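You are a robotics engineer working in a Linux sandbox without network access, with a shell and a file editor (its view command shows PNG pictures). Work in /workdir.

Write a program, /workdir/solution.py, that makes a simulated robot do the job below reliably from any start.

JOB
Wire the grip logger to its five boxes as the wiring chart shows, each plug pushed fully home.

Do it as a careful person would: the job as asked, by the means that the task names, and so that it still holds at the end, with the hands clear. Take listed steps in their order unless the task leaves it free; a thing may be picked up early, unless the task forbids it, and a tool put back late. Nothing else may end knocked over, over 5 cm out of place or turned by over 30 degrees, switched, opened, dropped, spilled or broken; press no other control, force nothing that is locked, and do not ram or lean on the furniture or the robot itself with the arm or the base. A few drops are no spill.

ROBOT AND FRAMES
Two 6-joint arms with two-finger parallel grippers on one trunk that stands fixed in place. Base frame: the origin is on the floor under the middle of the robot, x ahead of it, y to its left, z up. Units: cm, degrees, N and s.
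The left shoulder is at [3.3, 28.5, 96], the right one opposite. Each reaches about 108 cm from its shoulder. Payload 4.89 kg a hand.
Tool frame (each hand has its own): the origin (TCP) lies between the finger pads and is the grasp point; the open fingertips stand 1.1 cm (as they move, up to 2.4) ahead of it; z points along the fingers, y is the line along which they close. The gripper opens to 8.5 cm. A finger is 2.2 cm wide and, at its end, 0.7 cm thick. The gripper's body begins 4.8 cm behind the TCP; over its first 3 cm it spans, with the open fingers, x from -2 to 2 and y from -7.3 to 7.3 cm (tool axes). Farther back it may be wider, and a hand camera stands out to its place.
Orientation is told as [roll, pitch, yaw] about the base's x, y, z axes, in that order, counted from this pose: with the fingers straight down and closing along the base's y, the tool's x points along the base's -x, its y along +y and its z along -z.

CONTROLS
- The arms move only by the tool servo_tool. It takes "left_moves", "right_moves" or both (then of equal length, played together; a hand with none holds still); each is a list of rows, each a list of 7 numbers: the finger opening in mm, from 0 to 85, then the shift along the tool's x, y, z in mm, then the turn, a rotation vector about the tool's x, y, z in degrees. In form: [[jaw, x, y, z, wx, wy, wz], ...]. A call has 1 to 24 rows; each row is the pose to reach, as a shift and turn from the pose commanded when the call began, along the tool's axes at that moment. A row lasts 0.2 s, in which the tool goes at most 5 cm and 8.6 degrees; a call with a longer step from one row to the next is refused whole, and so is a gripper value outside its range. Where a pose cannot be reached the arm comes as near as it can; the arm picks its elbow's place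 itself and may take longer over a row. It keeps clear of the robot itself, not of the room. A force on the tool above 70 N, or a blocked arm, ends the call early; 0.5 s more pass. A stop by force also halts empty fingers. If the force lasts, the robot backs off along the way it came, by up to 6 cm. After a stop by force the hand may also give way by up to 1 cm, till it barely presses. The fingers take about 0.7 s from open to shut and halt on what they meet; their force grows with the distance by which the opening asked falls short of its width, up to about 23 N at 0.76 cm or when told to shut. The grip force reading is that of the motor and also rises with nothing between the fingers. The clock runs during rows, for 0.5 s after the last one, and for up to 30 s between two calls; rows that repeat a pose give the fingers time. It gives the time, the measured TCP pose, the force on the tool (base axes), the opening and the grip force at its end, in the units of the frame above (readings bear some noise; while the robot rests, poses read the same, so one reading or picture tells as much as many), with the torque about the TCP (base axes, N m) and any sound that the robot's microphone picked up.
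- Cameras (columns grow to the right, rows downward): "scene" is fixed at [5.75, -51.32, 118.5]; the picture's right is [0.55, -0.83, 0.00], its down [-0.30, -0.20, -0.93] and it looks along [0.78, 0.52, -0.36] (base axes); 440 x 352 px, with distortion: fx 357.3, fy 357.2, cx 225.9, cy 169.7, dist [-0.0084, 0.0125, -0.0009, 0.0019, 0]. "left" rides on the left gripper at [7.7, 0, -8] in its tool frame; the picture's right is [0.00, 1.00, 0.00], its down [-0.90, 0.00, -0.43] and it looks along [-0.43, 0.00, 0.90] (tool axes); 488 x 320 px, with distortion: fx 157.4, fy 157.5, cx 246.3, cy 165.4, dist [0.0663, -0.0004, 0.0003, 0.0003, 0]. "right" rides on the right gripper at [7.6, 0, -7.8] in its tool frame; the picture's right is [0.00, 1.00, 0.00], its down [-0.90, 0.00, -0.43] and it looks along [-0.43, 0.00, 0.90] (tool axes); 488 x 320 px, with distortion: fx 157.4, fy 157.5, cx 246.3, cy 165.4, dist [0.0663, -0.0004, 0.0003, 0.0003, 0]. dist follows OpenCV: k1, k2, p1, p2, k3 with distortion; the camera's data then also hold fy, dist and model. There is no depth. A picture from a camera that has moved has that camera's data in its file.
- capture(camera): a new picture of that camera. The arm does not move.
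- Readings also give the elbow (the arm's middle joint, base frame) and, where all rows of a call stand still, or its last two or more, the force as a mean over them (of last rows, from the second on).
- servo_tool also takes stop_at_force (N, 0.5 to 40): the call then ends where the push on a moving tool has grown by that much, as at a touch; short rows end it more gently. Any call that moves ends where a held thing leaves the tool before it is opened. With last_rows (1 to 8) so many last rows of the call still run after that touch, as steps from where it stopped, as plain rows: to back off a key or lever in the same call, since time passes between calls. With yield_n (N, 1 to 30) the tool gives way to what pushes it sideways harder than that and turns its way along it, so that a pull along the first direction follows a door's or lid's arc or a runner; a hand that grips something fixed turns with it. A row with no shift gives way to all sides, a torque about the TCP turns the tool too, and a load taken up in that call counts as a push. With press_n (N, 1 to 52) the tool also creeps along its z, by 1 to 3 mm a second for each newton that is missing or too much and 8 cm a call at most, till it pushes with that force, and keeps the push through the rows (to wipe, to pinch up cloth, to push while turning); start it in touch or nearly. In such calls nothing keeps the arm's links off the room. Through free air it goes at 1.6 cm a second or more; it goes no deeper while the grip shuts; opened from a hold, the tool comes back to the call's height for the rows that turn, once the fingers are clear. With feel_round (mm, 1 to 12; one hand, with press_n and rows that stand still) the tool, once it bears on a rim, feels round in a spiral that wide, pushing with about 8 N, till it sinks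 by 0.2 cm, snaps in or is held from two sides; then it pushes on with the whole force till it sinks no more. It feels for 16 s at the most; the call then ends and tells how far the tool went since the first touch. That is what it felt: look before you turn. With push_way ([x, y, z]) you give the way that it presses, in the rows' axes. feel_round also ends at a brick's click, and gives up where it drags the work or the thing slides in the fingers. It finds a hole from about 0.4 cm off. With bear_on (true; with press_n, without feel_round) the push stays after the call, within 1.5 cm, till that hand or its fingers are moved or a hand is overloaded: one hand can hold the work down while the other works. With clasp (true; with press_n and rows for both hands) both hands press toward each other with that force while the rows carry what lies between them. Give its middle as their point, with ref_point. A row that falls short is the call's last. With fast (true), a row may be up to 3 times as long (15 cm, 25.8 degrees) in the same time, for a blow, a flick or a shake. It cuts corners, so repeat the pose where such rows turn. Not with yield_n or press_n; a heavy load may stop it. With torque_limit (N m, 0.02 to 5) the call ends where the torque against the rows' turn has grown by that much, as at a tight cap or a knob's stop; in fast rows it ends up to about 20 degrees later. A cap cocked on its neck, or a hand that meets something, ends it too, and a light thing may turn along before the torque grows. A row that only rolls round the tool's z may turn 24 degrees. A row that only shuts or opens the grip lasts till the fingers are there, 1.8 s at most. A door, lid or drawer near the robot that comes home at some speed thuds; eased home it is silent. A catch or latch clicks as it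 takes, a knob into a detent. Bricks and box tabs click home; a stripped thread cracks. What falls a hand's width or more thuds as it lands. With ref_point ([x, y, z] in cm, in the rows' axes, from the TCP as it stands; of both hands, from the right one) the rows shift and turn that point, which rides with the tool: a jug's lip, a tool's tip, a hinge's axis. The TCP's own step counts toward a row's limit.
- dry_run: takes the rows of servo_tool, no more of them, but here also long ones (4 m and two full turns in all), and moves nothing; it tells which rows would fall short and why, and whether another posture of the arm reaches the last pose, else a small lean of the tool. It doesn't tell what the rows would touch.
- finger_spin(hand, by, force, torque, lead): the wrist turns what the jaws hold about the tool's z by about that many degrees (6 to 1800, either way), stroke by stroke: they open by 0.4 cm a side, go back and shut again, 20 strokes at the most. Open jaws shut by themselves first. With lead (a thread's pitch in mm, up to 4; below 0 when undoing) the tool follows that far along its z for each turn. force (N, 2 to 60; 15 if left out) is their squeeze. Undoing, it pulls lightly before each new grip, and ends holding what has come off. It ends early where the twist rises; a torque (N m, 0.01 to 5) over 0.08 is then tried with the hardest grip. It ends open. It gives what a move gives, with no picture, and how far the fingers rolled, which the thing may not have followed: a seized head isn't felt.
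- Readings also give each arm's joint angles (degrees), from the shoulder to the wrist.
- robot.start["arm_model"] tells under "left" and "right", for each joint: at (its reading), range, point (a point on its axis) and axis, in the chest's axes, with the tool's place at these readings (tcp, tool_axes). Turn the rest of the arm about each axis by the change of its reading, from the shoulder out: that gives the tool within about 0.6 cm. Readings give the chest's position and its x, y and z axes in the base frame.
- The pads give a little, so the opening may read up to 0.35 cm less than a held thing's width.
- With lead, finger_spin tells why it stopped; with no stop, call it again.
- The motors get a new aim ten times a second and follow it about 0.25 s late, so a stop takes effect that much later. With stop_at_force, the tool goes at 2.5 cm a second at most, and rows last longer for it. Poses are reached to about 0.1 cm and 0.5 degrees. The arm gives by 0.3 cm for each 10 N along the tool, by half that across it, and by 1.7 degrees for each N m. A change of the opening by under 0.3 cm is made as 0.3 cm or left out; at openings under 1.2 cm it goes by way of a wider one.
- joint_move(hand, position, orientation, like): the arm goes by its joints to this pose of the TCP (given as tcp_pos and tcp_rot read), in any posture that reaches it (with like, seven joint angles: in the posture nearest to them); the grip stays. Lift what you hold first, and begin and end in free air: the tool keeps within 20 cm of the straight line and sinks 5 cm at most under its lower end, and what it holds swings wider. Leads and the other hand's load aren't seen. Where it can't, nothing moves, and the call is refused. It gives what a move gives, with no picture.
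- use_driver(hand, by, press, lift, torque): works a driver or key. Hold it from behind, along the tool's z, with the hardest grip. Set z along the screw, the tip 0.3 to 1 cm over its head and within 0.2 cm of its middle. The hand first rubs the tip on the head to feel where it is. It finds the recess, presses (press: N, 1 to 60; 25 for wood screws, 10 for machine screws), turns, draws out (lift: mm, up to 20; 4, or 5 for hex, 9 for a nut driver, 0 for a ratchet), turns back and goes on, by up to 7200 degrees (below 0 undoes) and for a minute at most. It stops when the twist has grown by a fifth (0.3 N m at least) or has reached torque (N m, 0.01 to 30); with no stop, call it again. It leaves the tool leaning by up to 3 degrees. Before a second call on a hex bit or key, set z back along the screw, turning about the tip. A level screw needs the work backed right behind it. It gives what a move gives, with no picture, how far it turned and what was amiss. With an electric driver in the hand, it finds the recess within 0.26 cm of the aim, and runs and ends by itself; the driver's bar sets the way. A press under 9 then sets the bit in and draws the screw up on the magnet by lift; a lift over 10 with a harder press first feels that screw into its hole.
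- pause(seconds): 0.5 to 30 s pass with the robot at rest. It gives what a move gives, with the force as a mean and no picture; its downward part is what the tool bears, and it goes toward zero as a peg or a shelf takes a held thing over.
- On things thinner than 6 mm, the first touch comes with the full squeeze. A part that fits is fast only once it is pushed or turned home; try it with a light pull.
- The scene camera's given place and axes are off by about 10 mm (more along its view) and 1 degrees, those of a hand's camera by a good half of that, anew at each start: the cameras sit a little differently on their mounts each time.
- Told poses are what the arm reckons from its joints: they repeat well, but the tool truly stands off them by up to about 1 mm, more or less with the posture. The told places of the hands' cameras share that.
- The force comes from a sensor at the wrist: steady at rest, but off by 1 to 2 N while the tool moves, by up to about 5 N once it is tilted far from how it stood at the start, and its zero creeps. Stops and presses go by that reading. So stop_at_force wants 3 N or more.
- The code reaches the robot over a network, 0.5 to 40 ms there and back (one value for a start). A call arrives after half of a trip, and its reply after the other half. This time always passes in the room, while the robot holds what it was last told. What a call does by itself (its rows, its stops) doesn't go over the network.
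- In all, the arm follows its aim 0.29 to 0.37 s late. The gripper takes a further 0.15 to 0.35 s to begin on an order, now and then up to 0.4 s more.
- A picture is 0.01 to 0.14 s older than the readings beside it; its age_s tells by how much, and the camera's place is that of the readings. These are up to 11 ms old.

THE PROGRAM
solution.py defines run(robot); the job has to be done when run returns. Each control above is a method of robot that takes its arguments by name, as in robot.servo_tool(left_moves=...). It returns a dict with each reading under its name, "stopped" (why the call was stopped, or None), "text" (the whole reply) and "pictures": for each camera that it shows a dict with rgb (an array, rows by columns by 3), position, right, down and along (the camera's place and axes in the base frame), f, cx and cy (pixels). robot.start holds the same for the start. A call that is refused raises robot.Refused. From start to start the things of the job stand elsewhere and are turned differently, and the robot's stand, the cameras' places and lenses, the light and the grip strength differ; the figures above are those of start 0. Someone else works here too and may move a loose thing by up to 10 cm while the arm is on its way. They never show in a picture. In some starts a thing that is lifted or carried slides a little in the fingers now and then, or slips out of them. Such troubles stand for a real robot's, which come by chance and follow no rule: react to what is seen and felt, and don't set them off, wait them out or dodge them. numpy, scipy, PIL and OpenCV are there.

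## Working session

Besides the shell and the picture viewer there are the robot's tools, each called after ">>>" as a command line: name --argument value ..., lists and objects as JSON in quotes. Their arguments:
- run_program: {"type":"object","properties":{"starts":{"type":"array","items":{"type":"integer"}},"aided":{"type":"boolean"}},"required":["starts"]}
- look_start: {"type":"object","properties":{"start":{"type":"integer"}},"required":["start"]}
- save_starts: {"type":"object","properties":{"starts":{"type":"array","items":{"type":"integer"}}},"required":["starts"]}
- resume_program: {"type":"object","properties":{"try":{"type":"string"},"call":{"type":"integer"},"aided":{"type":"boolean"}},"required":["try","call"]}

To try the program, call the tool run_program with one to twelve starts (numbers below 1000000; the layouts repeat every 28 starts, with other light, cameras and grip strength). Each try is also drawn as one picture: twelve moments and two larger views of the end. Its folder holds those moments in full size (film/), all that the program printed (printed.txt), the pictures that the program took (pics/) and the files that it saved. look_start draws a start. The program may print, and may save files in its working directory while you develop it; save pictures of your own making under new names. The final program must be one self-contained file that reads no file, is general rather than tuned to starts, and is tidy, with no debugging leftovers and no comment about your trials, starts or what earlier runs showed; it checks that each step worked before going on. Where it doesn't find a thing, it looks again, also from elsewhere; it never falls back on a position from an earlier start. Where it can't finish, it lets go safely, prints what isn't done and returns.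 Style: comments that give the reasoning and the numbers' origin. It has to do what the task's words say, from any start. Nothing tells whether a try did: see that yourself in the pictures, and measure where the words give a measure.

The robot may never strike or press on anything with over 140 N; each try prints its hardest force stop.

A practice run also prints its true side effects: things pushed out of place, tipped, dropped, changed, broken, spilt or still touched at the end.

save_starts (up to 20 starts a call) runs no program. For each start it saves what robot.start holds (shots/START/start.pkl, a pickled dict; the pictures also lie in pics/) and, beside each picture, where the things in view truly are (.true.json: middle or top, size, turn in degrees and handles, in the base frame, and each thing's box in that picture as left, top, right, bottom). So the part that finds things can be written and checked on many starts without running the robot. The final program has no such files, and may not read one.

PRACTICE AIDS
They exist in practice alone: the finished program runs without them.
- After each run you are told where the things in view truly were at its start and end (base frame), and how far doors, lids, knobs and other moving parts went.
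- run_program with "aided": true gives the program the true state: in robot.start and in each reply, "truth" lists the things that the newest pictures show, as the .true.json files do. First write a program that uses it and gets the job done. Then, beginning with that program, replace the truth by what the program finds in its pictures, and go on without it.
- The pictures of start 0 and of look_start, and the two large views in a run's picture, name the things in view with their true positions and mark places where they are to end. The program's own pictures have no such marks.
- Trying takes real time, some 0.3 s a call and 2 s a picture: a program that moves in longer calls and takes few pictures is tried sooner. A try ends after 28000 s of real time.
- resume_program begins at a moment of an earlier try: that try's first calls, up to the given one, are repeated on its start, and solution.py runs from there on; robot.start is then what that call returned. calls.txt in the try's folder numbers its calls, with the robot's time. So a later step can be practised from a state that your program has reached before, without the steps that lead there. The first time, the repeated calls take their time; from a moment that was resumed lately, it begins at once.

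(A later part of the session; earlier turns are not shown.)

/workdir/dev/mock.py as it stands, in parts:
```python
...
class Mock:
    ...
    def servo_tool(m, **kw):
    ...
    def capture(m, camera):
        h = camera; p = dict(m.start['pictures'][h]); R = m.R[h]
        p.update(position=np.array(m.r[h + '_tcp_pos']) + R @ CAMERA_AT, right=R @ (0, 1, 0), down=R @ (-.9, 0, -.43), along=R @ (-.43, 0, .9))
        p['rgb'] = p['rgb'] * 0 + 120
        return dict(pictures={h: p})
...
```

View /workdir/runs/045_start359/film.png

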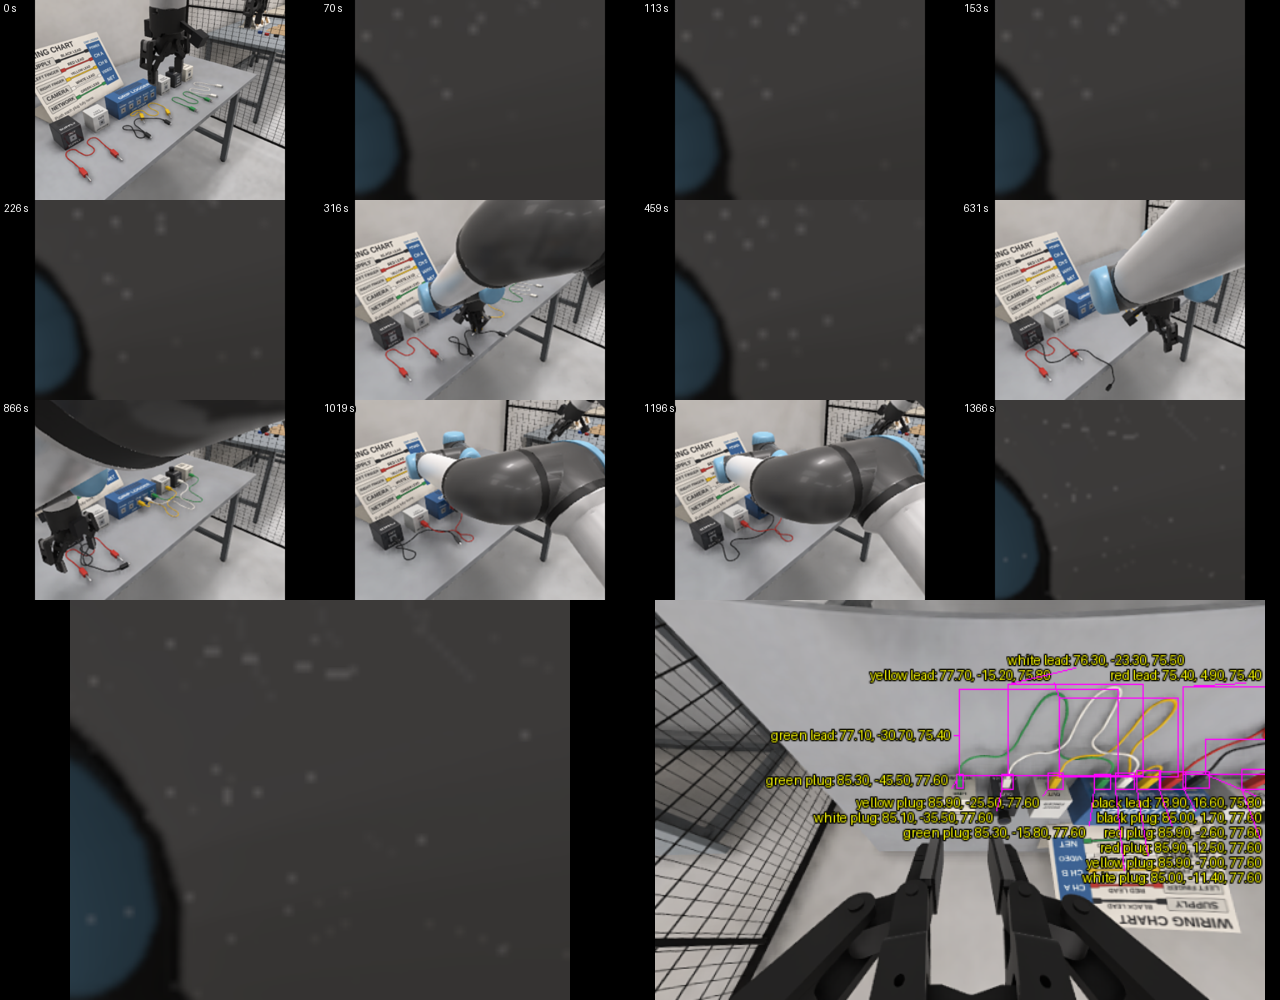

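View /workdir/runs/045_start361/film.png

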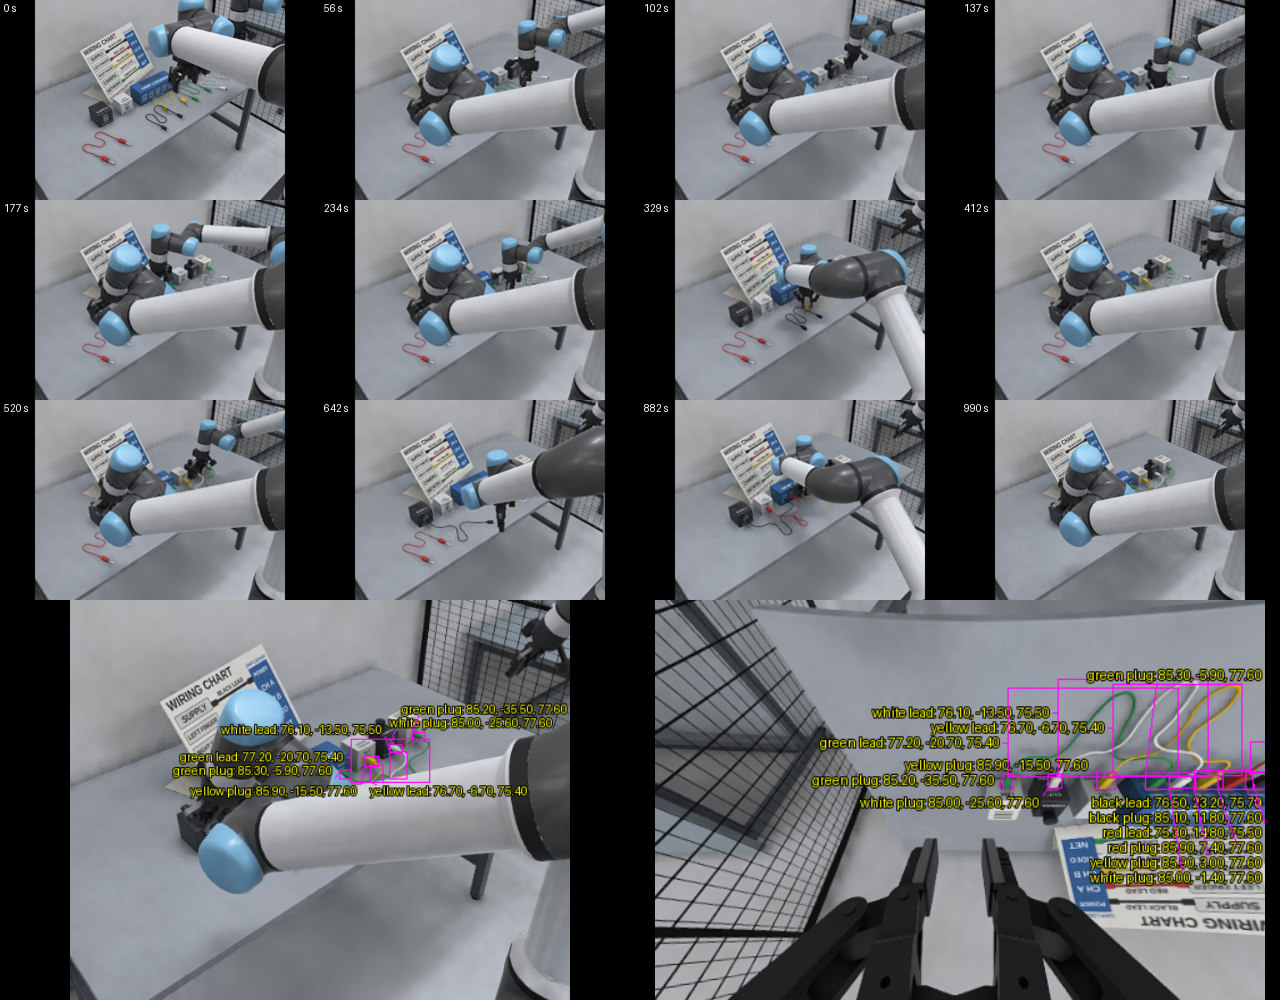

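```bash
cd /workdir && tail -2 runs/045_start361/calls.txt; cat > solution.py <<'E'
def run(robot):
    robot.servo_tool(left_moves=[[85, 0, 0, 0, 0, 0, 0]])
    for camera in ("left", "right"):
        c = robot.capture(camera=camera)
        print([(t['name'], t['centre'], t['yaw'], t['tilt']) for t in c.get('truth') or [] if t['name'] == 'black plug'])
    robot.servo_tool(left_moves=[[85, 0, -15 * k, 0, 0, 0, 0] for k in range(1, 8)])
    c = robot.capture(camera="left")
    print([(t['name'], t['centre'], t['yaw'], t['tilt']) for t in c.get('truth') or [] if t['name'] == 'black plug'])
E
python3 - <<'E'
L=[l.split() for l in open('/workdir/runs/045_start360/calls.txt')]
t={int(l[0]):float(l[1]) for l in L}
print(' '.join('%d:%.1f'%(n,t[n]-t[n-1]) for n in range(49,183)))
E
```

```text
541 987.5 s servo_tool
542 989.7 s servo_tool
49:7.7 50:1.0 51:2.3 52:1.6 53:1.3 54:1.2 55:1.2 56:8.9 57:2.4 58:1.8 59:1.3 60:1.2 61:1.1 62:1.0 63:0.8 64:0.9 65:0.9 66:0.8 67:1.0 68:0.9 69:1.2 70:1.1 71:1.6 72:0.8 73:1.7 74:1.2 75:1.1 76:1.6 77:1.4 78:2.1 79:0.0 80:5.7 81:0.1 82:1.8 83:0.0 84:3.0 85:0.0 86:7.1 87:1.1 88:2.2 89:2.1 90:1.2 91:1.3 92:1.2 93:8.4 94:1.4 95:1.8 96:1.3 97:1.2 98:1.1 99:0.8 100:0.8 101:0.9 102:0.8 103:0.9 104:0.8 105:0.9 106:1.0 107:1.1 108:1.2 109:1.1 110:1.8 111:1.5 112:1.6 113:1.3 114:0.8 115:2.1 116:0.8 117:1.7 118:1.2 119:0.9 120:1.0 121:2.1 122:1.4 123:1.9 124:0.0 125:4.8 126:0.0 127:1.7 128:0.0 129:2.7 130:0.0 131:10.6 132:1.9 133:2.3 134:1.6 135:1.3 136:1.2 137:1.3 138:5.7 139:2.6 140:1.7 141:1.4 142:2.0 143:0.0 144:7.1 145:0.0 146:1.9 147:0.0 148:1.9 149:0.0 150:7.5 151:1.1 152:2.4 153:1.9 154:1.2 155:1.2 156:1.3 157:6.6 158:1.8 159:1.9 160:1.2 161:1.3 162:1.2 163:1.0 164:1.1 165:1.0 166:1.1 167:0.8 168:0.9 169:0.8 170:0.9 171:1.0 172:0.8 173:0.9 174:1.4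 175:0.9 176:1.4 177:1.3 178:1.2 179:1.6 180:1.5 181:1.9 182:0.0
```

>>> resume_program --try "045_start361" --call 542 --aided true

```text
start 361: the program ran to its end; ended at 993 s after 5 calls; force stops 0; side effects: none; picture: runs/046_start361/film.png
truly, at the start (base frame, cm): black lead middle [74.8, 12.8, 74.7]; black plug middle [67.9, 5.3, 74.6], turned 96.0 degrees; black plug middle [66.7, 16.6, 74.6], turned 96.0 degrees; red lead middle [78.8, 43.8, 74.3]; red plug middle [71.5, 35.4, 74.7], turned 108.0 degrees; red plug middle [67.9, 46.2, 74.7], turned 108.0 degrees; yellow lead middle [82.3, 0.6, 74.3]; yellow plug middle [74.2, -4.2, 74.7], turned 82.0 degrees; yellow plug middle [75.8, 7.1, 74.7], turned 82.0 degrees; white lead middle [78.7, -29.2, 74.2]; white plug middle [75.0, -38.4, 74.5], turned 122.0 degrees; white plug middle [68.9, -28.7, 74.5], turned 122.0 degrees; green lead middle [80.6, -15.0, 74.2]; green plug middle [73.4, -21.5, 74.6], turned 96.0 degrees; green plug middle [72.2, -10.1, 74.6], turned 96.0 degrees
truly, at the end (base frame, cm): black lead middle [76.5, 23.2, 75.7]; black plug middle [85.1, 11.8, 77.6], turned -90.0 degrees; black plug middle [85.1, 34.5, 77.6], turned -90.0 degrees; red lead middle [75.3, 14.8, 75.5]; red plug middle [85.9, 7.4, 77.6], turned -90.0 degrees; red plug middle [85.9, 22.5, 77.6], turned -90.0 degrees; yellow lead middle [76.7, -6.7, 75.4]; yellow plug middle [85.9, -15.5, 77.6], turned -90.0 degrees; yellow plug middle [85.9, 3.0, 77.6], turned -90.0 degrees; white lead middle [76.1, -13.5, 75.5]; white plug middle [85.0, -25.6, 77.6], turned -90.0 degrees; white plug middle [85.0, -1.4, 77.6], turned -90.0 degrees; green lead middle [77.2, -20.7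, 75.4]; green plug middle [85.2, -35.5, 77.6], turned -90.0 degrees; green plug middle [85.3, -5.9, 77.6], turned -90.0 degrees
[('black plug', [85.1, 11.8, 77.6], -90.0, 90), ('black plug', [85.1, 34.5, 77.6], -90.0, 90)]
[('black plug', [85.1, 11.8, 77.6], -90.0, 90), ('black plug', [85.1, 34.5, 77.6], -90.0, 90)]
[('black plug', [85.1, 11.8, 77.6], -90.0, 90), ('black plug', [85.1, 34.5, 77.6], -90.0, 90)]
```

```bash
cd /workdir && cp dev/final_d.py solution.py && md5sum solution.py runs/045_start363/solution.py
```

```text
4eb10ac7ce49c5989a1fb6d09c99c169  solution.py
4eb10ac7ce49c5989a1fb6d09c99c169  runs/045_start363/solution.py
```

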